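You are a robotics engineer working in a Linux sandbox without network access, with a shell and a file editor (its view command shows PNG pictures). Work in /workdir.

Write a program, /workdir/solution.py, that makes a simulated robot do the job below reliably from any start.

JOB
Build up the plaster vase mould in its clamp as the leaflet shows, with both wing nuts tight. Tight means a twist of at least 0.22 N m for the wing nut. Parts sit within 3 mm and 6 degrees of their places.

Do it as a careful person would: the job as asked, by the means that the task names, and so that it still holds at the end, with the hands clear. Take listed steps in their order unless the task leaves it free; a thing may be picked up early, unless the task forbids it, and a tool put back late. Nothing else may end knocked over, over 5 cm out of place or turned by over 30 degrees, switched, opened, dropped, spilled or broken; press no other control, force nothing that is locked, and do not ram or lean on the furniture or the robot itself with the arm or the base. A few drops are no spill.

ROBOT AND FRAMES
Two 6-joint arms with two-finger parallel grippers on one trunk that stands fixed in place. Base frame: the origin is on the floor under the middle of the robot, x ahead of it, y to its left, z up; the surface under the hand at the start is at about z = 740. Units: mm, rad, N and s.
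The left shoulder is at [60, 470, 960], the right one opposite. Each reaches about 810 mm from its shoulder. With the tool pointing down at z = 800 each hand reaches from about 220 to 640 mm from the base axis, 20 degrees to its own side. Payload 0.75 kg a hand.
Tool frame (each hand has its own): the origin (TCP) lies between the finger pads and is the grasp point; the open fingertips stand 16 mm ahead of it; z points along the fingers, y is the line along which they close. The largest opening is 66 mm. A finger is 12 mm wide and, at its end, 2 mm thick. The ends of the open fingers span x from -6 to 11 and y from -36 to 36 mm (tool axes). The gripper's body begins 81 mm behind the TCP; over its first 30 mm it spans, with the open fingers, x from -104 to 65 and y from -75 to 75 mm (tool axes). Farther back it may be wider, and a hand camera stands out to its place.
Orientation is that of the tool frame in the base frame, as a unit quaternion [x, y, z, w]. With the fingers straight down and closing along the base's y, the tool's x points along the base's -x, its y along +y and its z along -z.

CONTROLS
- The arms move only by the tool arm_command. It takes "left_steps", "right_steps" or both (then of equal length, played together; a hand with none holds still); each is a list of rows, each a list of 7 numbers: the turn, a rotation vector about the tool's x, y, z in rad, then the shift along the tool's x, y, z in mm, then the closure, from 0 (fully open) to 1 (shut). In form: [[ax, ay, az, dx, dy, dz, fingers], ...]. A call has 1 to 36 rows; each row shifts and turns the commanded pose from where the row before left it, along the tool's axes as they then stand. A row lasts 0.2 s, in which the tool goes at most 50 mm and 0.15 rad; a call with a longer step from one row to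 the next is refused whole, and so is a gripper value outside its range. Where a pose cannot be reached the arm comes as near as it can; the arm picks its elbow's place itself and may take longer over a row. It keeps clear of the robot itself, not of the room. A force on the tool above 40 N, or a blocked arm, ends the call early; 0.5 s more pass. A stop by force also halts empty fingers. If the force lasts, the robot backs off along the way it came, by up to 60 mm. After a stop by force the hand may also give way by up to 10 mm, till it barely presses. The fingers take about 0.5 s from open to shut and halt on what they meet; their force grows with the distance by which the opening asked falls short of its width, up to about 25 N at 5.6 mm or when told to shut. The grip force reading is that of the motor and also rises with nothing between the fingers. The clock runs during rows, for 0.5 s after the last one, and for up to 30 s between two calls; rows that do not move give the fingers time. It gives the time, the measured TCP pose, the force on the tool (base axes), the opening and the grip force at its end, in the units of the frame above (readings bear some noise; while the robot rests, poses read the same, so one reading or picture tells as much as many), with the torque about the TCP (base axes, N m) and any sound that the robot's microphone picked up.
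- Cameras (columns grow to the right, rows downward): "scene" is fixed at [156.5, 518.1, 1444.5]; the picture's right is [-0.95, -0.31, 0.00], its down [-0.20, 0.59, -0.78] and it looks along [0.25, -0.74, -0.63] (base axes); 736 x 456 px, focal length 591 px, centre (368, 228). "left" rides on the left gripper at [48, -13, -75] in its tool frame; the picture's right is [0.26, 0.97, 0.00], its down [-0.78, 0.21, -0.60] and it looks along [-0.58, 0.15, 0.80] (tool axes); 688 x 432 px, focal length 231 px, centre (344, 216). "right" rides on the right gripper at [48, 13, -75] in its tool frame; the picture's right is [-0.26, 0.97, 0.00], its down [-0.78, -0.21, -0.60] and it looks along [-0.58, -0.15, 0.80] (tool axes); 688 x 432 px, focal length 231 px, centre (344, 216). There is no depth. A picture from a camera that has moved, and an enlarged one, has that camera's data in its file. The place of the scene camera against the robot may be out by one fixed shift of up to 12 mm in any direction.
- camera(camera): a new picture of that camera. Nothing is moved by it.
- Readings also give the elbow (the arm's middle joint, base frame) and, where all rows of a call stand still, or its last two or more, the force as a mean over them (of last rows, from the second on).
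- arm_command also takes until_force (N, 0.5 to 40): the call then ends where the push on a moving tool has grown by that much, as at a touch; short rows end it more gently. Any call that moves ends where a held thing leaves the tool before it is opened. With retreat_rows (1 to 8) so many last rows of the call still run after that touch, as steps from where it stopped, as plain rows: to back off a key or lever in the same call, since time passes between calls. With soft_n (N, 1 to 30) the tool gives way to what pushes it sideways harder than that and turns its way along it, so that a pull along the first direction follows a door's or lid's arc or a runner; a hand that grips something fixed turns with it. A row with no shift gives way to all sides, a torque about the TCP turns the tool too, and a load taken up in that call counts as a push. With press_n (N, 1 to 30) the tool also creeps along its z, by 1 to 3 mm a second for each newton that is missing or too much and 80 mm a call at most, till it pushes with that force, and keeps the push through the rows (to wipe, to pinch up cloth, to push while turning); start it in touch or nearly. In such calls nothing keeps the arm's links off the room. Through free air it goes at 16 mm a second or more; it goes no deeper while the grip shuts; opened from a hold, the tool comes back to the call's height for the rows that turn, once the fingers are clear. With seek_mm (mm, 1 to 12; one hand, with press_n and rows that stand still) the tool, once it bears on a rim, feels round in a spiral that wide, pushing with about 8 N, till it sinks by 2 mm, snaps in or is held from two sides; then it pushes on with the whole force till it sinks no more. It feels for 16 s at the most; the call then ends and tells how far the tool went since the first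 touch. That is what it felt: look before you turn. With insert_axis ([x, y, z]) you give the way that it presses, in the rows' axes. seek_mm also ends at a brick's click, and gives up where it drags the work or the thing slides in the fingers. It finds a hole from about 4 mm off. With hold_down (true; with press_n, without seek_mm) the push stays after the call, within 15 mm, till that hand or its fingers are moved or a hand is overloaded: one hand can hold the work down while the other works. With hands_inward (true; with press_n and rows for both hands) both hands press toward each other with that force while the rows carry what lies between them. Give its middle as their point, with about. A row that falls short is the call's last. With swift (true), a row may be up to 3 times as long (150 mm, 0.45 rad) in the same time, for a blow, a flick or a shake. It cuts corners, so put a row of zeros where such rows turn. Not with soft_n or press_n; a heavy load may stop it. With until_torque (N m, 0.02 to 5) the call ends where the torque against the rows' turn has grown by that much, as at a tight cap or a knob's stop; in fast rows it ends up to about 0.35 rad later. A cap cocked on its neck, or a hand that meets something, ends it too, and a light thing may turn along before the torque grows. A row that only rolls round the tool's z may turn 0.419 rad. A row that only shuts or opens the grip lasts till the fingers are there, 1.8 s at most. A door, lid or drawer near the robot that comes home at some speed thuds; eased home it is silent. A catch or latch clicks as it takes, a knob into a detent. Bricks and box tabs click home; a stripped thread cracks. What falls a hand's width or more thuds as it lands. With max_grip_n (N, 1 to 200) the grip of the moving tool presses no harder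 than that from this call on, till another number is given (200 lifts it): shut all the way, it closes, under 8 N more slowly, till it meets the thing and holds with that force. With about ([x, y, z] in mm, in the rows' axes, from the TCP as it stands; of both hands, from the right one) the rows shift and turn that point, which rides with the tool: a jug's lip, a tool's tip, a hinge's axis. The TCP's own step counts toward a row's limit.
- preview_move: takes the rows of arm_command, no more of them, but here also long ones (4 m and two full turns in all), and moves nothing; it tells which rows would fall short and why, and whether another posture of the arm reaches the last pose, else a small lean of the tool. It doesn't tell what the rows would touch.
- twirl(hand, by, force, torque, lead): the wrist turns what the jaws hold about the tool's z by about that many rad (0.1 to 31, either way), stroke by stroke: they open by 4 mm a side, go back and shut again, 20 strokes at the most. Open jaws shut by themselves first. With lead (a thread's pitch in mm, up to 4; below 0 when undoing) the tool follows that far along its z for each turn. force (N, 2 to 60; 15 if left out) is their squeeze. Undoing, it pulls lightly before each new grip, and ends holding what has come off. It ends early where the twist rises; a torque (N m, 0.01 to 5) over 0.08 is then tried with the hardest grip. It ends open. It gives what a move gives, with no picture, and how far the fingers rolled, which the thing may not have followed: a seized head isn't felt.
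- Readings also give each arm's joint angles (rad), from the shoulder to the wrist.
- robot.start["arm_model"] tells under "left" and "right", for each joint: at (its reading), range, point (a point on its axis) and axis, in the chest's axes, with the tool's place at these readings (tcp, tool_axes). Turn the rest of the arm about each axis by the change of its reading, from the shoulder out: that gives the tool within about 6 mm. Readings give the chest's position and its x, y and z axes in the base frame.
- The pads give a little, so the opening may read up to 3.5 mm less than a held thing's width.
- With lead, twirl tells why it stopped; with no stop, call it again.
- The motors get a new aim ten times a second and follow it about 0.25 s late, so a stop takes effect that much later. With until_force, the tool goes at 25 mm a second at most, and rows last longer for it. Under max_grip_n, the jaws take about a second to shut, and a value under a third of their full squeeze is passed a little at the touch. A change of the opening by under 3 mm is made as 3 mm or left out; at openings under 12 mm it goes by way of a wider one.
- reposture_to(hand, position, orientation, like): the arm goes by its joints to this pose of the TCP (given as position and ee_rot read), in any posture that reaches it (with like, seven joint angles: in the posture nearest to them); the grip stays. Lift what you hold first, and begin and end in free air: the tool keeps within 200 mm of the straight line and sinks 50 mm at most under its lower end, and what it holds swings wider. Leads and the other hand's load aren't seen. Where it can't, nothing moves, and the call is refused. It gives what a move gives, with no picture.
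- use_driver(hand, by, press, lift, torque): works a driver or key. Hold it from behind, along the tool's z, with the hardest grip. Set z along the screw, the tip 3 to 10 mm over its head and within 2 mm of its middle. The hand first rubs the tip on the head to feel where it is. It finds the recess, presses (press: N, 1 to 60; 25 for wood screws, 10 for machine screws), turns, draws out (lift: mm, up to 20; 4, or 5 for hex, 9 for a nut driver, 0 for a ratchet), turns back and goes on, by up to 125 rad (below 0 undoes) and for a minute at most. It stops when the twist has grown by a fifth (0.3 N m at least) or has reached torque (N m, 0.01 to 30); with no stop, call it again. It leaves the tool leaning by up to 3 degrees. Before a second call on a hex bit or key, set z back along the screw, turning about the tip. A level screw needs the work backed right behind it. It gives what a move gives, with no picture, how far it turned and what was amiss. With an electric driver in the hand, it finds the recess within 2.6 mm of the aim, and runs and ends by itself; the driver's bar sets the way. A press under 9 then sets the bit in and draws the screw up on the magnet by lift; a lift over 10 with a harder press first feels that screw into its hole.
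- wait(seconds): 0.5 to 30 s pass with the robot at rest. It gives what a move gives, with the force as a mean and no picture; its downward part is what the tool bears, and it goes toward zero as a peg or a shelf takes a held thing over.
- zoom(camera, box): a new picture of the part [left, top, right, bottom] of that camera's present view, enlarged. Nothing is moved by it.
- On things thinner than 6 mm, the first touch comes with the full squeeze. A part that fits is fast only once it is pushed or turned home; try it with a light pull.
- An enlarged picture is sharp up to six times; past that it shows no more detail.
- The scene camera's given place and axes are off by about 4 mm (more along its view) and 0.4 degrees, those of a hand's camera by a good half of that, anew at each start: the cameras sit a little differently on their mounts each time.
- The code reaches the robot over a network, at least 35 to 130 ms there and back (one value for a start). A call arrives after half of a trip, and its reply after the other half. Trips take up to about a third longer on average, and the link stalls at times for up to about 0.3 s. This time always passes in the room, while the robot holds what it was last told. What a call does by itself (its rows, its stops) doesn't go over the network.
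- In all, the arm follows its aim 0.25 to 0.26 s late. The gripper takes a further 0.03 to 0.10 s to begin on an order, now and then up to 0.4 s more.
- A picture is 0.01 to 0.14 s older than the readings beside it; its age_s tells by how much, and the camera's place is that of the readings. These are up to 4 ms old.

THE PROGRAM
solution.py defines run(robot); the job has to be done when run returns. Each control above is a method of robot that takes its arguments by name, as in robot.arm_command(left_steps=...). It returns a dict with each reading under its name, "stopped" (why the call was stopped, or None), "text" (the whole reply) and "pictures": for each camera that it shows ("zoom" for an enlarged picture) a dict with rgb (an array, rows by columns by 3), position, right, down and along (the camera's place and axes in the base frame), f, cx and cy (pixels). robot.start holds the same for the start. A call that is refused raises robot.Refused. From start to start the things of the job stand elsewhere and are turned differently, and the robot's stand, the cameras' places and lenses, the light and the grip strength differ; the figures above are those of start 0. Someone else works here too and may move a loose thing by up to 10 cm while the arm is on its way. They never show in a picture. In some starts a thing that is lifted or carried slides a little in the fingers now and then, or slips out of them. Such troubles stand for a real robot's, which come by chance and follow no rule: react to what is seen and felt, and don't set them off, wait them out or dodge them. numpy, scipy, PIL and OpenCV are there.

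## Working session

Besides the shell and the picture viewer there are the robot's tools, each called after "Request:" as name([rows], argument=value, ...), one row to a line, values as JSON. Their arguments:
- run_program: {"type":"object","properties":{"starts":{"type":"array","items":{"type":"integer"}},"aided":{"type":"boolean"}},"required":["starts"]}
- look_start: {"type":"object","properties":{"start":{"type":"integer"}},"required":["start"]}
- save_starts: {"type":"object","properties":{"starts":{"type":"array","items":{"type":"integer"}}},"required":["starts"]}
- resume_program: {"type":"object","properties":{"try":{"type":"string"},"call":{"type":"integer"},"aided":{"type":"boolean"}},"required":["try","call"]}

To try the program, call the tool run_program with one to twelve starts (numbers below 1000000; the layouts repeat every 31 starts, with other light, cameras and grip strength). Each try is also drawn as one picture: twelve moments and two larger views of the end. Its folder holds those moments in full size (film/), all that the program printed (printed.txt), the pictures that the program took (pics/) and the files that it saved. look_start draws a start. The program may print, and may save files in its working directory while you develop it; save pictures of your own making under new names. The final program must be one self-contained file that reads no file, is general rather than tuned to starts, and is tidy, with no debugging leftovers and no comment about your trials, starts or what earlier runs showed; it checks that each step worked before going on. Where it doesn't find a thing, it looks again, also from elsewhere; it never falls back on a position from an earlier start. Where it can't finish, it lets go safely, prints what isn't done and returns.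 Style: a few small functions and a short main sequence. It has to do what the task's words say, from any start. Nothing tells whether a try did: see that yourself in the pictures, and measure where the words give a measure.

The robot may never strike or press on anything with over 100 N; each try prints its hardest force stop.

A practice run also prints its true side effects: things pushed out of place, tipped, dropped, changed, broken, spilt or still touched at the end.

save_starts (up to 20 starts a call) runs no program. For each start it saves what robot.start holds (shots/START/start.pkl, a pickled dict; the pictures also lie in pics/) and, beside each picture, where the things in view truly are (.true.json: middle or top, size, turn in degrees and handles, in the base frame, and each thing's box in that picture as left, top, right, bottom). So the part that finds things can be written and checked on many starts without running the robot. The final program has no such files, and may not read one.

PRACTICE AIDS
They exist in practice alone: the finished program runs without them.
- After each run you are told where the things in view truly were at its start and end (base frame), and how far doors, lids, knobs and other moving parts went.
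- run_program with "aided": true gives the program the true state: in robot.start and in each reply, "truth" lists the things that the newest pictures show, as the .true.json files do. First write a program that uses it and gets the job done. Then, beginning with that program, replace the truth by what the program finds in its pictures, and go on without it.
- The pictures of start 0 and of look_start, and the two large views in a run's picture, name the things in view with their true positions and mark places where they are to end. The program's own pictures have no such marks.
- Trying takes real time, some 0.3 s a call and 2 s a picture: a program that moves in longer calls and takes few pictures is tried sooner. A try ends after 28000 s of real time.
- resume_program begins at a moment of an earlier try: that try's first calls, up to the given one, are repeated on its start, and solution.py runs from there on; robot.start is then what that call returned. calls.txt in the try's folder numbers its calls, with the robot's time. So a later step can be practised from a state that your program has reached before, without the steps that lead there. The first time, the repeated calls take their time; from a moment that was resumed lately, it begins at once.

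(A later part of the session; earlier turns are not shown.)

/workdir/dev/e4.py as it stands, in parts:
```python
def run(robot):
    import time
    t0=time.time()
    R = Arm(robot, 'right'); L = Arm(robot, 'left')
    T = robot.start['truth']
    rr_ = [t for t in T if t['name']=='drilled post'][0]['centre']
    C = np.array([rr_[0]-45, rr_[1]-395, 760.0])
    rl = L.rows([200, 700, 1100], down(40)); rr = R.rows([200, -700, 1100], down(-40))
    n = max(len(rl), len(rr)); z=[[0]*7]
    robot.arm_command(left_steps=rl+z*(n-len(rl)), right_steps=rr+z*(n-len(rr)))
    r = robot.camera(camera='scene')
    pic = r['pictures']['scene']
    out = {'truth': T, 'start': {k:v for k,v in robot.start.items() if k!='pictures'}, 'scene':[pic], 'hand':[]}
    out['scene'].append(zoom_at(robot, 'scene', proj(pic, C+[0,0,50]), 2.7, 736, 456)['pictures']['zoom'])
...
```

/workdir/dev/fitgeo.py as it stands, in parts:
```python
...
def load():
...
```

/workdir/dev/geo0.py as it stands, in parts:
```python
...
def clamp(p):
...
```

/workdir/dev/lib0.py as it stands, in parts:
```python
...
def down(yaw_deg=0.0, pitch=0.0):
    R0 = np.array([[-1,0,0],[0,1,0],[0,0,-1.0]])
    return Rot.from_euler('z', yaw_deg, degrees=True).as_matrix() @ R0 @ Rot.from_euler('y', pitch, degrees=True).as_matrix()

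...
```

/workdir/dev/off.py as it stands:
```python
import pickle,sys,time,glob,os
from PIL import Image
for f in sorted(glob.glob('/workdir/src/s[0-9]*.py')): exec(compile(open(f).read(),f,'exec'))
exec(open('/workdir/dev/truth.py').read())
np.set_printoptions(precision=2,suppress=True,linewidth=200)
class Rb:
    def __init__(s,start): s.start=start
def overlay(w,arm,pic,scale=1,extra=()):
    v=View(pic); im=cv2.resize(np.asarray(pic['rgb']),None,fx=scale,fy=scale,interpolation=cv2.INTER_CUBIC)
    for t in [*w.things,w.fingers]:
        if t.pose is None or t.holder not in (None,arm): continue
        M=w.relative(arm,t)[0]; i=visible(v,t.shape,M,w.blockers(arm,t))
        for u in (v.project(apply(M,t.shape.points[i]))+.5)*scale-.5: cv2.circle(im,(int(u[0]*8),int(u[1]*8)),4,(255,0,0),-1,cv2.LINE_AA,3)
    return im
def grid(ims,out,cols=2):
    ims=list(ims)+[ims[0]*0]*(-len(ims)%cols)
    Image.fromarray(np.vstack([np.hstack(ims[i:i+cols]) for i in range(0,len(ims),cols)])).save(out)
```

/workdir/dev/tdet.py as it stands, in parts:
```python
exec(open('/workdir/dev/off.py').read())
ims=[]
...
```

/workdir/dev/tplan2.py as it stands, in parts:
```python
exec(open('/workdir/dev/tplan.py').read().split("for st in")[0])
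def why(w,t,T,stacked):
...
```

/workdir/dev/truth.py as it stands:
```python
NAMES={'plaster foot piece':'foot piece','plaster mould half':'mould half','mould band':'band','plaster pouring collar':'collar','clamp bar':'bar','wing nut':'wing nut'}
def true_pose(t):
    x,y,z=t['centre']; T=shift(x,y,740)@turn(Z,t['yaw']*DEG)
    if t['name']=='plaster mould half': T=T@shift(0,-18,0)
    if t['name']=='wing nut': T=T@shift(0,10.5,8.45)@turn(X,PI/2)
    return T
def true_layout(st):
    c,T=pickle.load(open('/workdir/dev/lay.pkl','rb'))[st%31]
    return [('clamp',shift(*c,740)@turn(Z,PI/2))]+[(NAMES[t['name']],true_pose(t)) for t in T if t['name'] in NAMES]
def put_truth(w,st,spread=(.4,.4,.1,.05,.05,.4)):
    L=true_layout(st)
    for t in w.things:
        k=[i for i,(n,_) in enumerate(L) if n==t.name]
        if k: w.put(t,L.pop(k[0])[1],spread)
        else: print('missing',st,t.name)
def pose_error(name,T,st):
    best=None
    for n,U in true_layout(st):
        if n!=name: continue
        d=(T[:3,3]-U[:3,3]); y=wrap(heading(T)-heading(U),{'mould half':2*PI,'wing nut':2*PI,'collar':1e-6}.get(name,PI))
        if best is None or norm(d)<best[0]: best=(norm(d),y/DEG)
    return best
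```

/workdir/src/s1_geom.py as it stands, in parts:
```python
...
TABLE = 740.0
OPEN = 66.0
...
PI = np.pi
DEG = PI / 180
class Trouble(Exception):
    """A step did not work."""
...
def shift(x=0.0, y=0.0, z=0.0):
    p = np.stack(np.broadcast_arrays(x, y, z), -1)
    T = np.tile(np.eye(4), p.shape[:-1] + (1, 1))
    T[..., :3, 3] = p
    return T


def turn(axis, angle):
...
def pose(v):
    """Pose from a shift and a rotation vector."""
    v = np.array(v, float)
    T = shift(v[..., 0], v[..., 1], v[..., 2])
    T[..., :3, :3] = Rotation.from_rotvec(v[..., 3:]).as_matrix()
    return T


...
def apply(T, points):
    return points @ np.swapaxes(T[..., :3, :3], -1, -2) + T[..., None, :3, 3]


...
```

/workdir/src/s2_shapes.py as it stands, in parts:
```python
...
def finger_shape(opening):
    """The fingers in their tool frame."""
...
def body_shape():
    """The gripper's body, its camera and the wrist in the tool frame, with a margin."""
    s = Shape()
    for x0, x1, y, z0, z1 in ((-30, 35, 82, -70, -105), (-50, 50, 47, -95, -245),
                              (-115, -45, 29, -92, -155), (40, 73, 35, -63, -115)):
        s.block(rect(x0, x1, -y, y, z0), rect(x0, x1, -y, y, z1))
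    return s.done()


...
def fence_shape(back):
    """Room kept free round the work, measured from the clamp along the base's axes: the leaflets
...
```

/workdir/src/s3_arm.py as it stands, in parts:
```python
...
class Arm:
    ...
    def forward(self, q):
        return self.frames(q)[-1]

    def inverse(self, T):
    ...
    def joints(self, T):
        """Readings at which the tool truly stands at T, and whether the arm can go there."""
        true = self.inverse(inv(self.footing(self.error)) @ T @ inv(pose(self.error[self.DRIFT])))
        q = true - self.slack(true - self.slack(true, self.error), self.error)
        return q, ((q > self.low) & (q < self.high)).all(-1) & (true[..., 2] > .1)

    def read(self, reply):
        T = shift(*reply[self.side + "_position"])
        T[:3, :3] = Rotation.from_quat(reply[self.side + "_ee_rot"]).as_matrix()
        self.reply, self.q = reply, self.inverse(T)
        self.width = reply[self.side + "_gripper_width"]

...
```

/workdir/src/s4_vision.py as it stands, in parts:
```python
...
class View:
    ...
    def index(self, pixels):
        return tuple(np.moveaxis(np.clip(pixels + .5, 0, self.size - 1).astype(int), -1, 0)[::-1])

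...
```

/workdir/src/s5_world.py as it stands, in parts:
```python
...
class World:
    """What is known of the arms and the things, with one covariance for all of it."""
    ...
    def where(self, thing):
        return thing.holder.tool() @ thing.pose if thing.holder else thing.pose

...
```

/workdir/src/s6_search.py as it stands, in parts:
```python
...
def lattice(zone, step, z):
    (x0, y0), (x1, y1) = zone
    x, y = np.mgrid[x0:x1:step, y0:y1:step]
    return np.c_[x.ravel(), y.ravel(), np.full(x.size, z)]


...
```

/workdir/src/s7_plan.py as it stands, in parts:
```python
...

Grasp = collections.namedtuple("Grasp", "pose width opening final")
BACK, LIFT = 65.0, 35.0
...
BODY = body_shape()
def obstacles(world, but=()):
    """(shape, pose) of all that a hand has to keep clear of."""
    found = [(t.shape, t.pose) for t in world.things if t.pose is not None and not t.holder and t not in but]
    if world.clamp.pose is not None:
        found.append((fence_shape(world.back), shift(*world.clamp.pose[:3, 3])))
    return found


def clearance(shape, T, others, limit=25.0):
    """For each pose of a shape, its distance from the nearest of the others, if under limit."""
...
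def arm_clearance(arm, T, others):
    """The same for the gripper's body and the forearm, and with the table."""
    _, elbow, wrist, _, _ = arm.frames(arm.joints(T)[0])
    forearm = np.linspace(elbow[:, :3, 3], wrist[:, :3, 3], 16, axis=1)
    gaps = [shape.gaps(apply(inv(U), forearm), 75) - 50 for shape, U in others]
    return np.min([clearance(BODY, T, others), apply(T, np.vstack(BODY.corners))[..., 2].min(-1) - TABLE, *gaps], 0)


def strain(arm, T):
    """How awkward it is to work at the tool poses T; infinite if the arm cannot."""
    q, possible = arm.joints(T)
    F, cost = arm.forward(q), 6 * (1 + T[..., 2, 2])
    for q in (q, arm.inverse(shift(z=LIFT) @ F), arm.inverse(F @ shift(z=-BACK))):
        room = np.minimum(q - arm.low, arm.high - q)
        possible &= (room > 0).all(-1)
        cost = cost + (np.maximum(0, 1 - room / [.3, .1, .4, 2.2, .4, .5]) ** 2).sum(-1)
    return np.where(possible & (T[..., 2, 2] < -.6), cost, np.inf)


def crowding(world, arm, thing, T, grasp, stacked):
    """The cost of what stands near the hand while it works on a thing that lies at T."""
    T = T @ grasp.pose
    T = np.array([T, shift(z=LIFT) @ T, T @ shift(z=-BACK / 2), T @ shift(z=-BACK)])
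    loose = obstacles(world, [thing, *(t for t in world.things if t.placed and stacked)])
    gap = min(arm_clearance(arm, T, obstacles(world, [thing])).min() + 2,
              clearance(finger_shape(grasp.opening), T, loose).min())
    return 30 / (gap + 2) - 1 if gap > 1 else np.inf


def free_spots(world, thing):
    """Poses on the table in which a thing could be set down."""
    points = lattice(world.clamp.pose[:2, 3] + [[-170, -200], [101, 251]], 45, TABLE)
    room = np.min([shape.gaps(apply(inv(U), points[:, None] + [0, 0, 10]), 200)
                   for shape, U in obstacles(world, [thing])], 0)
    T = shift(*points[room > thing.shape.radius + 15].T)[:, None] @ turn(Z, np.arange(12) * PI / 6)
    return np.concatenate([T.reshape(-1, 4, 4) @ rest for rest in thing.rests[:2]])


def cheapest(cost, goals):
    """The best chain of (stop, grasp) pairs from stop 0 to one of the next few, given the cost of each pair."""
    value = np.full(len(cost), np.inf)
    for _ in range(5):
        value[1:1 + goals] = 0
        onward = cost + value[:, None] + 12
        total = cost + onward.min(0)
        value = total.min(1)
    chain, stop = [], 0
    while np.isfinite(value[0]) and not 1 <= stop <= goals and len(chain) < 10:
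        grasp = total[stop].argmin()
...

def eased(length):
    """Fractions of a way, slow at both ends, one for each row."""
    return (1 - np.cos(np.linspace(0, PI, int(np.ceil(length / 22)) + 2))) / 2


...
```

```bash
cd /workdir; python3 - <<'E'
s=open('src/s2_shapes.py').read()
s=s.replace("""((-30, 35, 82, -70, -105), (-50, 50, 47, -95, -245),
                              (-115, -45, 29, -92, -155), (40, 73, 35, -63, -115))""","""((-28, 33, 79, -77, -105), (-48, 48, 45, -97, -245),
                              (-110, -45, 27, -93, -155), (40, 71, 33, -65, -112))""")
open('src/s2_shapes.py','w').write(s)
s=open('src/s7_plan.py').read()
a=s.index("Grasp = coll"); b=s.index("BODY = ")
s=s[:a]+'''Grasp = collections.namedtuple("Grasp", "pose width opening twist final")
BACK, LIFT = 65.0, 35.0


def grasps(point, depth, yaws, leans, width, opening, frame=np.eye(4), twist=0, final=True):
    """Grasps whose pads meet at a point, depth behind the fingertips. The fingers close across the heading
    yaw and lean along it. With twist they come in askew and turn the thing as they close.
    Only a final grasp may put the thing in its place."""
    return [Grasp(frame @ shift(*point) @ turn(Z, yaw * DEG) @ turn(Y, PI - lean * DEG) @ shift(-3.15, 0, depth - 16.44),
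                  width, opening, twist * DEG, final) for yaw in yaws for lean in leans]


AROUND, LEANS = range(0, 360, 15), range(-32, 33, 8)
GRASPS = {
    "foot piece": grasps((0, 0, 24.5), 5, AROUND, LEANS, 36, 56),
    "mould half": [g for twist in (0, -15, 15, -30, 30) for g in
                   grasps((0, 22, 73), 10, (0, 180), range(-30, 31, 5), 28, 42 + abs(twist) / 3, twist=twist)],
    "band": [g for y in (-1, 1) for yaw in (-1, 1)
             for g in grasps((0, 52 * y, 9), 5, [90 * yaw], y * yaw * np.arange(-40, -9, 5), 11.5, 30)],
    "collar": grasps((0, 0, 16), 6, AROUND, LEANS, 54, OPEN),
    "bar": grasps((0, 0, 9), 5, (0, 180), range(-36, 37, 4), 46, 64),
    "wing nut": grasps((0, 0, 7.5), 4, (0, 180), range(-28, 29, 4), 17, 32)
    + [g for frame in (inv(LYING), inv(LYING @ turn(Z, PI))) for g in
       grasps((0, -16, 8.45), 4.5, (-90, 90), (-50, -45, -40, -30, -15, 0, 15, 30, 40, 45, 50), 38, 54, frame, final=False)
       + grasps((0, -5.5, 11.5), 4.5, (0, 180), LEANS, 11, 24, frame, final=False)]}
'''+s[b:]
a=s.index("def strain"); b=s.index("def eased")
s=s[:a]+'''def strain(arm, T):
    """How awkward it is to work at the tool poses T; infinite if the arm cannot."""
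    costs = np.full(T.shape[:-2], np.inf)
    upright = (T[..., 2, 2] < -.6) & ((T[..., 2, :3] @ np.vstack(BODY.corners).T).min(-1) + T[..., 2, 3] > TABLE)
    q, possible = arm.joints(T[upright])
    F, cost = arm.forward(q), 8 * (1 + T[upright][:, 2, 2])
    for q in (q, arm.inverse(shift(z=LIFT) @ F), arm.inverse(F @ shift(z=-BACK))):
        room = np.minimum(q - arm.low, arm.high - q)
        possible &= (room > 0).all(-1)
        cost += (np.maximum(0, 1 - room / [.3, .1, .4, 2.2, .4, .5]) ** 2).sum(-1)
    costs[upright] = np.where(possible, cost, np.inf)
    return costs


def crowding(arm, grasp, T, others, finger_room):
    """The cost of what stands near the hand while it works at T."""
    T = np.array([T, shift(z=LIFT) @ T, T @ shift(z=-BACK / 2), T @ shift(z=-BACK)])
    gap = min(arm_clearance(arm, T, others).min() + 2, clearance(finger_shape(grasp.opening), T, finger_room).min())
    return max(0, 40 / (gap + 1) - 2) if gap > 1 else np.inf


def free_spots(world, thing, others):
    """Poses on the table in which a thing could be set down."""
    points = lattice(world.clamp.pose[:2, 3] + [[-200, -200], [101, 261]], 42, TABLE)
    T = (shift(*points.T)[:, None] @ turn(Z, np.arange(12) * PI / 6)).reshape(-1, 4, 4)
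    T = np.concatenate([T @ rest for rest in thing.rests[:2]])
    return T[clearance(thing.shape, T, others, 20.0) == 20]


def cheapest(cost, goals, direct):
    """The best chain of (stop, grasp) pairs from stop 0 to one of the next few, given the cost of each pair."""
    value = np.full(len(cost), np.inf)
    for _ in range(4):
        value[:1 + goals] = [np.inf] + [0] * goals
        onward = cost + value[:, None] + 12
        value = (cost + onward.min(0)).min(1)
    chain, stop = [], 0
    while not 1 <= stop <= goals:
        first = 0 if direct or chain else 1 + goals
        total = cost[stop] + onward[first:].min(0)
        if not np.isfinite(total.min()) or len(chain) > 8:
            return []
        chain += [(stop, total.argmin()), (first + onward[first:, total.argmin()].argmin(), total.argmin())]
        stop = chain[-1][0]
    return chain


def plan(world, thing, goals, ahead=()):
    """The first leg of the best way to bring a thing to one of its goals, by way of the table if need be.
    If other parts are to go in first (ahead), it ends on the table. Returns the arm, the grasp,
    the thing's pose at the leg's end and whether that is a goal."""
    options = list(itertools.product(world.arms, GRASPS[thing.name]))
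    now, loose = obstacles(world, [thing]), obstacles(world, [thing, *(t for t in world.things if t.placed)])
    for relay in (False, True)[bool(ahead):]:
        stops = np.array([thing.pose, *goals, *(free_spots(world, thing, now) if relay else [])])
        T = stops[:, None] @ np.array([g.pose for _, g in options])
        T[0] = [entry(thing, g) for _, g in options]
        cost = np.hstack([strain(arm, part) for arm, part in zip(world.arms, np.split(T, 2, 1))])
        cost += [abs(g.twist) * 6 + 2 for _, g in options]
        cost[1:1 + len(goals), [not g.final for _, g in options]] = np.inf
        checked = set()
        while not checked.issuperset(chain := cheapest(cost, len(goals), not ahead)):
            for stop, k in set(chain) - checked:
                others = now + list(ahead) if stop else now
                cost[stop, k] += crowding(*options[k], T[stop, k], others, loose if 1 <= stop <= len(goals) else others) - 2
            checked.update(chain)
        if chain and (relay or sum(cost[pair] for pair in chain) < 18):
            stop, k = chain[1]
            return *options[k], stops[stop], stop <= len(goals)
    raise Trouble(f"found no way to move the {thing.name}")


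def entry(thing, grasp):
    return thing.pose @ turn(Z, grasp.twist) @ grasp.pose


'''+s[b:]
open('src/s7_plan.py','w').write(s)
E
cat > dev/tplan.py <<'E'
exec(open('/workdir/dev/off.py').read())
L=pickle.load(open('/workdir/runs/009_start1/log.pkl','rb'))
def lean(T): return np.arccos(-T[2,2])/DEG
for st in map(int,sys.argv[1:]):
    w=World(Rb(L['start'])); put_truth(w,st); C=w.clamp.pose; t0=time.time(); out=''
    for t in w.things[1:]:
        P=apply(t.pose,t.shape.wire)-C[:3,3]; P=P[(P[:,1]>-265)&(P[:,1]<165)]
        if len(P): w.back=max(w.back,int((P[:,0]-.5*P[:,2]).max()+10))
    sym=lambda z:[C@shift(z=z)@turn(Z,a) for a in (0,PI)]
    nutg=lambda s:[C@shift(s*82,0,159)@turn(Z,a) for a in np.arange(24)*PI/12]
    w.halves.sort(key=lambda t:-t.pose[0,3]); w.nuts.sort(key=lambda t:-t.pose[1,3])
    jobs=[(w.foot,sym(18)),(w.halves[0],sym(36)[1:]),(w.halves[1],sym(36)[:1]),(w.band,sym(80.5)),(w.collar,[C@shift(z=111)@turn(Z,a) for a in np.arange(24)*PI/12]),(w.bar,sym(140)),(w.nuts[0],nutg(1)),(w.nuts[1],nutg(-1))]
    def leg(t,goals,ahead=()):
        global out
        try: arm,g,T,done=plan(w,t,goals,ahead)
        except Trouble: out+=' FAIL'; return None
        out+=' %s%d/%d'%(arm.side[0],lean(t.pose@g.pose),lean(T@g.pose))+('t%d'%(g.twist/DEG) if g.twist else '')+('h' if g.width==11 else ''); t.pose=T
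        return done
    for i,(t,goals) in enumerate(jobs):
        if i==3 or i==1: 
          for j,(u,gg) in enumerate(jobs):
            d=u.pose[:2,3]-C[:2,3]
            if i==1 and j>3 and d[0]>50 and abs(d[1])<190: out+='|*'+u.name[:2]; leg(u,gg,[(a.shape,b[0]) for a,b in jobs[1:min(j,6)]])
        out+='|'+t.name[:2]
        for _ in range(4):
            r=leg(t,goals)
            if r is None: t.pose=goals[0]
            if r!=False: break
        t.placed=True
    print(st,w.back,out,round(time.time()-t0),flush=True)
E
export OMP_NUM_THREADS=1 OPENBLAS_NUM_THREADS=1
(timeout 550 python3 dev/tplan.py 0 1 2 3 4 5 6 7 8 9 > /tmp/o1 2>&1 &) ; timeout 550 python3 dev/tplan.py 10 11 12 13 14 15 16 17 18 19; sleep 20; cat /tmp/o1
```

```text
10 140 |fo r31/31|mo l10/10 l24/24|mo l14/14|ba r19/19|co l15/15|ba l24/24|wi l40/50 l8/8|wi FAIL 8
11 136 |fo r8/8|mo r19/19 r9/9|mo l14/14|ba r9/9|co l15/15|ba r11/11|wi l40/50 l8/8|wi r40/50 r0/0 6
12 151 |fo r8/8|*wi FAIL|*wi r15/15|mo l0/0 r9/9|mo r29/29|ba r9/9|co r31/31|ba r15/15|wi FAIL|wi r40/50 r0/0 12
13 176 |fo r8/8|*wi r15/15h|mo l29/29t29|mo l14/14|ba r9/9|co l15/15|ba r11/11|wi r45/45 l8/8|wi r0/0 r45/45 r0/0 11
14 142 |fo r0/0|*wi FAIL|*wi r14/14|mo l0/0 r0/0|mo r24/24|ba r9/9|co r15/15|ba r11/11|wi l32/32h r45/45 l15/15|wi r45/45 r0/0 13
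15 136 |fo r31/31|mo l24/24t-14|mo l14/14|ba r19/19|co l15/15|ba l19/19|wi l40/50 l8/8|wi r40/50 r15/15 7
16 146 |fo FAIL|*wi FAIL|mo l0/0|mo l0/0|ba l10/10|co l8/8|ba l4/4|wi l15/15h l40/50 l0/0|wi FAIL 13
17 163 |fo r0/0|mo FAIL|mo l4/4 r4/4|ba r9/9|co l0/0 r8/8|ba r15/15|wi r40/50 r24/24|wi r0/0h r50/40 r4/4 14
18 153 |fo r0/0|*co r8/8|mo l20/20 r10/10|mo r14/14t-14|ba r9/9|co r0/0|ba r0/0|wi l45/45 r8/8|wi r0/0h r45/45 r0/0 12
19 136 |fo r0/0 r31/31|mo l24/24t-29|mo l14/14|ba l19/19|co l15/15|ba l24/24|wi r0/0h r45/45 l8/8|wi r45/45 r11/11 10
0 147 |fo r0/0|*wi r15/15h|mo l10/10 r14/14t14|mo l25/25t-29 r24/24|ba r9/9|co r15/15|ba r0/0|wi l0/0 l45/45 r8/8|wi l45/45 r0/0 13
1 136 |fo r0/0|*wi FAIL|mo l24/24 l20/20t14 r9/9|mo l0/0 r24/24|ba r10/10|co r15/15|ba r11/11|wi l40/50 l24/24|wi FAIL 10
2 172 |fo r8/8|*wi FAIL|mo l24/24t-29|mo l14/14|ba r10/10|co l15/15|ba r15/15|wi l24/24h r45/45 l8/8|wi FAIL 11
3 136 |fo r0/0|mo l15/15 r24/24|mo l0/0 r24/24|ba r9/9|co l31/31|ba r11/11|wi r40/50 l24/24|wi l0/0h r40/50 r0/0 15
4 136 |fo r8/8|mo l19/19t-14|mo l14/14|ba r9/9|co l15/15|ba r11/11|wi l45/45 l8/8|wi r0/0h r45/45 r0/0 9
5 146 |fo r8/8|*co l8/8|*wi FAIL|mo l24/24|mo l14/14|ba r9/9|co l15/15|ba r11/11|wi l0/0h l45/45 l8/8|wi FAIL 12
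6 153 |fo r0/0|*wi FAIL|*wi FAIL|mo l0/0 r14/14|mo r4/4|ba r9/9|co l31/31|ba r11/11|wi FAIL|wi FAIL 9
7 145 |fo r24/24 l8/8|mo l10/10|mo l4/4|ba r40/40|co l8/8|ba l11/11|wi l50/40 l0/0|wi l0/0 l45/45 r20/20 8
8 143 |fo r0/0|*wi r8/8h|mo l25/25 r24/24|mo r9/9|ba r9/9|co r8/8|ba r11/11|wi l40/50 l24/24|wi r40/50 r0/0 9
9 136 |fo r32/32|mo l14/14|mo l4/4|ba r9/9|co l8/8|ba l11/11|wi l0/0h l45/45 l0/0|wi l0/0 r45/45 r4/4 11
```

```bash
cd /workdir; python3 - <<'E'
s=open('src/s7_plan.py').read()
s=s.replace("BACK, LIFT = 65.0, 35.0\n","")
s=s.replace("(q, arm.inverse(shift(z=LIFT) @ F), arm.inverse(F @ shift(z=-BACK)))","(q, arm.inverse(clear_of(F)))")
s=s.replace("np.array([T, shift(z=LIFT) @ T, T @ shift(z=-BACK / 2), T @ shift(z=-BACK)])","np.array([T, clear_of(T, 0), clear_of(T, 20), clear_of(T)])")
s=s.replace("def strain(",'''def clear_of(T, up=40):
    """The pose from which the fingers come in to a grasp at T."""
    return shift(z=up) @ T @ shift(z=-15)


def strain(''').replace("cost += (np.maximum(0, 1 - room","cost += 1.5 * (np.maximum(0, 1 - room")
open('src/s7_plan.py','w').write(s)
s=open('dev/tplan.py').read()
s=s.replace("def lean(T)",'''def why(w,t):
    out=[]
    for arm in w.arms:
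        G=GRASPS[t.name]; E=np.array([entry(t,g) for g in G]); c=strain(arm,E); ok=np.flatnonzero(np.isfinite(c)); best=(-99,'')
        for k in ok:
            U=E[k]; U=np.array([U, clear_of(U,0),clear_of(U,20),clear_of(U)])
            names=[o.name for o in w.things if o is not t]+['fence']; r=[]
            for n,o in zip(names,obstacles(w,[t])):
                r+=[(arm_clearance(arm,U,[o]).min()+2,'body-'+n),(clearance(finger_shape(G[k].opening),U,[o]).min(),'fing-'+n)]
            m=min(r)
            if m[0]>best[0]: best=(round(float(m[0]),1),m[1],int(lean(U[0])),round(float(c[k]),1))
        out.append((arm.side[0],len(ok),*best))
    return str(out)
def lean(T)''').replace("out+=' FAIL'","out+=' FAIL'+why(w,t)")
open('dev/tplan.py','w').write(s)
E
export OMP_NUM_THREADS=1 OPENBLAS_NUM_THREADS=1
(timeout 550 python3 dev/tplan.py 1 2 5 6 > /tmp/o1 2>&1 &) ; timeout 550 python3 dev/tplan.py 10 12 14 16 17; cat /tmp/o1
```

```text
10 140 |fo r31/31|mo l10/10 l24/24|mo l14/14|ba r19/19|co l15/15|ba l24/24|wi l40/50 l8/8|wi FAIL[('r', 0, -99, ''), ('l', 21, -1.2, 'body-mould half', 24, 0.7)] 9
12 151 |fo r8/8|*wi FAIL[('r', 9, -9.5, 'body-clamp', 14, 0.4), ('l', 0, -99, '')]|*wi r15/15|mo l0/0 r14/14|mo r29/29|ba r9/9|co r31/31|ba r15/15|wi FAIL[('r', 9, -21.8, 'body-bar', 15, 0.3), ('l', 0, -99, '')]|wi r40/50 r0/0 10
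14 142 |fo r0/0|*wi FAIL[('r', 0, -99, ''), ('l', 5, 0.2, 'body-mould half', 8, 0.1)]|*wi r14/14|mo l0/0 r0/0|mo l24/24t-14|ba r9/9|co r15/15|ba r11/11|wi l32/32h r45/45 l15/15|wi r45/45 r0/0 14
16 146 |fo FAIL[('r', 122, 25.0, 'fing-band', 0, 0.4), ('l', 0, -99, '')]|*wi FAIL[('r', 5, -13.6, 'body-clamp', 50, 4.7), ('l', 0, -99, '')]|mo l0/0|mo l0/0|ba l10/10|co l8/8|ba l4/4|wi l15/15h l40/50 l0/0|wi FAIL[('r', 5, -31.7, 'body-bar', 50, 4.7), ('l', 0, -99, '')] 15
17 163 |fo r8/8|mo FAIL[('r', 0, -99, ''), ('l', 0, -99, '')]|mo l4/4 r4/4|ba r9/9|co l0/0 r8/8|ba r15/15|wi r45/45 r24/24|wi r0/0h r40/50 r4/4 16
1 136 |fo r0/0|*wi FAIL[('r', 5, -4.0, 'body-clamp', 24, 0.7), ('l', 0, -99, '')]|mo l24/24 l19/19t14 r14/14|mo l0/0 r24/24|ba r10/10|co r24/24|ba r11/11|wi l40/50 l24/24|wi FAIL[('r', 5, -23.6, 'body-bar', 15, 3.9), ('l', 0, -99, '')] 9
2 172 |fo r8/8|*wi FAIL[('r', 3, 0.0, 'body-clamp', 24, 2.3), ('l', 5, -15.6, 'body-mould half', 40, 3.0)]|mo l24/24t-29|mo l14/14|ba r10/10|co l15/15|ba r15/15|wi l24/24h r45/45 l8/8|wi FAIL[('r', 3, -24.1, 'body-bar', 24, 2.3), ('l', 5, -9.4, 'body-bar', 50, 3.9)] 12
5 146 |fo r8/8|*co l8/8|*wi FAIL[('r', 2, -10.2, 'body-clamp', 32, 2.6), ('l', 3, -21.6, 'body-clamp', 29, 1.1)]|mo l24/24|mo l14/14|ba r9/9|co l15/15|ba r11/11|wi l8/8h l40/50 l8/8|wi FAIL[('r', 2, -16.0, 'body-bar', 32, 2.6), ('l', 3, -36.3, 'body-bar', 29, 1.1)] 13
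6 153 |fo r8/8|*wi FAIL[('r', 0, -99, ''), ('l', 0, -99, '')]|*wi FAIL[('r', 9, -3.3, 'body-clamp', 32, 2.3), ('l', 0, -99, '')]|mo l0/0 r14/14|mo r4/4|ba r9/9|co l32/32|ba r11/11|wi FAIL[('r', 0, -99, ''), ('l', 0, -99, '')]|wi FAIL[('r', 9, -14.4, 'fing-mould half', 29, 2.1), ('l', 0, -99, '')] 9
```

```bash
cd /workdir; python3 - <<'E'
s=open('src/s7_plan.py').read()
a=s.index("Grasp = coll"); b=s.index("BODY = ")
s=s[:a]+'''Grasp = collections.namedtuple("Grasp", "pose width opening twist final cost")


def grasps(point, yaws, leans, width, opening, depth=5, twist=0, final=True, cost=0, frame=np.eye(4)):
    """Grasps whose fingertips go down to a point, with their pads depth behind the tips above it.
    The fingers close across the heading yaw and lean along it. With twist they come in askew and
    turn the thing as they close. Only a final grasp may put the thing in its place."""
    return [Grasp(frame @ shift(*point) @ shift(z=depth * np.cos(lean) + 4.85 * abs(np.sin(lean))) @ turn(Z, yaw * DEG)
                  @ turn(Y, PI - lean) @ shift(-3.15, 0, depth - 16.44), width, opening, twist * DEG, final, cost)
            for yaw in yaws for lean in np.array(leans) * DEG]


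def lying_nut_grasps(frame):
    loose = dict(depth=4.5, final=False, frame=frame)
    found = grasps((0, -16, 1.6), (-90, 90), [*range(-30, 31, 10), -50, -45, -40, 40, 45, 50], 38, 54, **loose)
    for side in (-1, 1):
        found += grasps((0, -5.5, 6.5), (90 + 90 * side,), LEANS, 11, 24, cost=2, **loose)
        for yaw in (-20, 20):
            found += grasps((0, -5.5, 9), (90 + 90 * side + yaw,), LEANS, 14, 30, cost=6, **loose)
        for yaw in (45, 65):
            found += grasps((5 * side, -9.7, 1.6), (yaw * side, yaw * side + 180), LEANS, 32, 48, cost=5, **loose)
    return found


AROUND, LEANS = range(0, 360, 15), range(-42, 43, 7)
GRASPS = {
    "foot piece": grasps((0, 0, 18.7), AROUND, LEANS, 36, 56),
    "mould half": [g for twist in (0, -15, 15, -30, 30) for g in grasps(
        (0, 22, 63), (0, 180), range(-30, 31, 5), 28, 42 + abs(twist) / 3, 10, twist, cost=abs(twist) / 8)]
    + [g for side in (-1, 1) for g in grasps(
        (22.6 * side, 20.3, 62), (-48 * side, 180 - 48 * side), LEANS, 44, 58, 10, final=False, cost=8)],
    "band": [g for y in (-1, 1) for yaw in (-1, 1)
             for g in grasps((0, 52 * y, 3), [90 * yaw], y * yaw * np.arange(-40, -9, 5), 11.5, 30)],
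    "collar": grasps((0, 0, 9), AROUND, LEANS, 54, OPEN, 6),
    "bar": grasps((0, 0, 2.8), (0, 180), range(-36, 37, 4), 46, 64),
    "wing nut": grasps((0, 0, 2.5), (0, 180), range(-28, 29, 4), 17, 32, 4)
    + lying_nut_grasps(inv(LYING)) + lying_nut_grasps(inv(LYING @ turn(Z, PI)))}
'''+s[b:]
s=s.replace("cost += [abs(g.twist) * 6 + 2 for _, g in options]","cost += [g.cost + 2 for _, g in options]")
open('src/s7_plan.py','w').write(s)
s=open('dev/tplan.py').read()
s=s.replace("('h' if g.width==11 else '')","{11:'h',14:'H',32:'D',44:'C'}.get(g.width,'')"); open('dev/tplan.py','w').write(s)
E
export OMP_NUM_THREADS=1 OPENBLAS_NUM_THREADS=1
(timeout 550 python3 dev/tplan.py 1 2 5 6 > /tmp/o1 2>&1 &) ; timeout 550 python3 dev/tplan.py 10 12 14 16 17; cat /tmp/o1
```

```text
10 140 |fo r35/35|mo l10/10 l24/24|mo l14/14|ba r19/19|co l21/21|ba l24/24|wi l40/50 l8/8|wi l19/19 l45/45 r11/11 26
12 151 |fo r7/7|*wi r14/14D|*wi r20/20|mo l0/0 r14/14|mo r29/29|ba r9/9|co r27/27|ba r19/19|wi r40/50 l24/24|wi r40/50 r0/0 22
14 142 |fo r0/0|*wi l6/6D|*wi r20/20|mo l0/0 r0/0|mo l24/24t-14|ba r9/9|co r21/21|ba r11/11|wi l40/50 l15/15|wi r45/45 r0/0 20
16 146 |fo r6/6 r42/42|*wi r42/42D|mo l0/0|mo l0/0|ba l10/10|co l6/6|ba l4/4|wi r14/14h l45/45 l0/0|wi r45/45 r15/15 31
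17 163 |fo r7/7|mo FAIL[('r', 0, -99, ''), ('l', 4, -26.7, 'body-fence', 35, 2.1)]|mo l4/4 r4/4|ba r9/9|co r42/42|ba r15/15|wi r45/45 r24/24|wi r0/0 r40/50 r4/4 30
1 136 |fo r7/7|*wi r21/21H|mo l35/35C r14/14|mo l0/0 r24/24|ba r10/10|co r21/21|ba r11/11|wi l40/50 l24/24|wi r45/45 r0/0 16
2 172 |fo r7/7|*wi r35/35D|mo l24/24t-29|mo l14/14|ba r10/10|co l21/21|ba r15/15|wi l21/21h r45/45 l8/8|wi r45/45 r0/0 25
5 146 |fo r7/7|*co l6/6|*wi l35/35D|mo l24/24|mo l14/14|ba r9/9|co l21/21|ba r8/8|wi l0/0 l45/45 l8/8|wi l45/45 r0/0 25
6 153 |fo r7/7|*wi l35/35D|*wi r20/20H|mo l0/0 r24/24|mo r4/4|ba r9/9|co l35/35|ba r11/11|wi l45/45 l24/24|wi r45/45 r0/0 24
```

```bash
cd /workdir; cat > /tmp/t3.py <<'E'
exec(open('/workdir/dev/tplan.py').read().split("for st in")[0])
for k,(c,T) in pickle.load(open('dev/lay.pkl','rb')).items():
    print(k,[ (np.array(t['centre'][:2])-c).tolist() for t in T if t['name'] in('drilled post','rod rest')],end=';')
w=World(Rb(L['start'])); put_truth(w,17); t=w.halves[0]; arm=w.arms[1]; print(t.pose[:3,3])
F=fence_shape(163); C=shift(*w.clamp.pose[:3,3])
G=grasps((0,22,63),(0,180),range(-50,51,5),28,50,10,-45)+grasps((0,22,63),(0,180),range(-50,51,5),28,50,10,45)+grasps((0,22,63),(0,180),range(-50,51,5),28,50,10,-30)+grasps((0,22,63),(0,180),range(-50,51,5),28,50,10,30)+[g for side in (-1, 1) for g in grasps((22.6 * side, 20.3, 62), (-48 * side, 180 - 48 * side), range(-50,51,5), 44, 58, 10, final=False, cost=8)]
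for g in G:
    U=entry(t,g); c=strain(arm,U[None])[0]
    if np.isfinite(c):
        U=np.array([U, clear_of(U,0),clear_of(U,20),clear_of(U)])
        print(round(g.twist/DEG),g.width,int(lean(U[0])),U[0,:3,0],round(c,1),arm_clearance(arm,U,[(F,C)]),clearance(BODY,U,[(F,C)]).min().round(),arm_clearance(arm,U,obstacles(w,[t])[:-1]).min().round())
E
python3 /tmp/t3.py
```

```text
0 [[55.0, 380.0], [-40.0, 380.0]];1 [[55.0, 380.0], [-40.0, 380.0]];2 [[55.0, 380.0], [-40.0, 380.0]];3 [[55.0, 380.0], [-40.0, 380.0]];4 [[55.0, 380.0], [-40.0, 380.0]];5 [[55.0, 380.0], [-40.0, 380.0]];6 [[55.0, 380.0], [-40.0, 380.0]];7 [[55.0, 380.0], [-40.0, 380.0]];8 [[55.0, 380.0], [-40.0, 380.0]];9 [[55.0, 380.0], [-40.0, 380.0]];10 [[55.0, 380.0], [-40.0, 380.0]];11 [[55.0, 380.0], [-40.0, 380.0]];12 [[55.0, 380.0], [-40.0, 380.0]];13 [[55.0, 380.0], [-40.0, 380.0]];14 [[55.0, 380.0], [-40.0, 380.0]];15 [[55.0, 380.0], [-40.0, 380.0]];16 [[55.0, 380.0]];17 [[55.0, 380.0], [-40.0, 380.0]];18 [[55.0, 380.0], [-40.0, 380.0]];19 [[55.0, 380.0], [-40.0, 380.0]];[650.1  121.88 740.  ]
45 28 35 [-0.52  0.64 -0.57] 2.1 [-25.5  -25.5  -22.63 -10.64] -25.0 25.0
45 28 40 [-0.48  0.6  -0.64] 1.9 [-25.5  -25.5  -22.79 -21.91] -25.0 25.0
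45 28 45 [-0.44  0.55 -0.71] 2.6 [-25.65 -25.65 -24.31 -19.02] -26.0 23.0
45 28 50 [-0.4   0.5  -0.77] 3.6 [-36.93 -29.31 -25.65 -23.64] -29.0 17.0
45 28 49 [ 0.4  -0.5   0.77] 3.7 [-41.76 -32.89 -25.65 -25.65] -33.0 17.0
45 28 44 [ 0.44 -0.55  0.71] 2.6 [-27.95 -25.65 -25.65 -16.47] -26.0 22.0
45 28 40 [ 0.48 -0.6   0.64] 1.9 [-25.65 -25.65 -22.79 -16.99] -26.0 25.0
45 28 35 [ 0.52 -0.64  0.57] 1.6 [-25.5  -25.5  -21.15 -15.33] -25.0 25.0
30 28 45 [-0.29  0.65 -0.71] 4.0 [-37.45 -37.45 -28.6  -22.21] -37.0 25.0
30 28 50 [-0.26  0.59 -0.77] 3.4 [-36.93 -32.22 -28.57 -19.89] -32.0 25.0
30 28 49 [ 0.26 -0.59  0.77] 3.3 [-41.76 -32.22 -31.39 -19.77] -32.0 25.0
30 28 44 [ 0.29 -0.65  0.71] 3.5 [-34.21 -34.21 -28.6  -19.42] -34.0 25.0
0 44 35 [-0.55  0.61 -0.57] 2.1 [-28.75 -28.75 -24.77 -11.64] -29.0 25.0
0 44 40 [-0.51  0.57 -0.64] 1.9 [-28.75 -28.75 -22.05 -20.58] -29.0 25.0
0 44 45 [-0.47  0.53 -0.71] 2.7 [-28.75 -28.75 -24.1  -17.18] -29.0 23.0
0 44 50 [-0.43  0.48 -0.77] 3.9 [-37.93 -31.39 -24.1  -24.1 ] -31.0 18.0
0 44 49 [ 0.43 -0.48  0.77] 4.1 [-42.76 -33.11 -24.1  -24.1 ] -32.0 18.0
0 44 44 [ 0.47 -0.53  0.71] 2.8 [-28.95 -26.63 -24.1  -17.43] -27.0 23.0
0 44 40 [ 0.51 -0.57  0.64] 1.9 [-28.75 -28.75 -22.05 -14.14] -29.0 25.0
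0 44 35 [ 0.55 -0.61  0.57] 1.7 [-28.75 -28.75 -20.62 -15.41] -29.0 25.0
```

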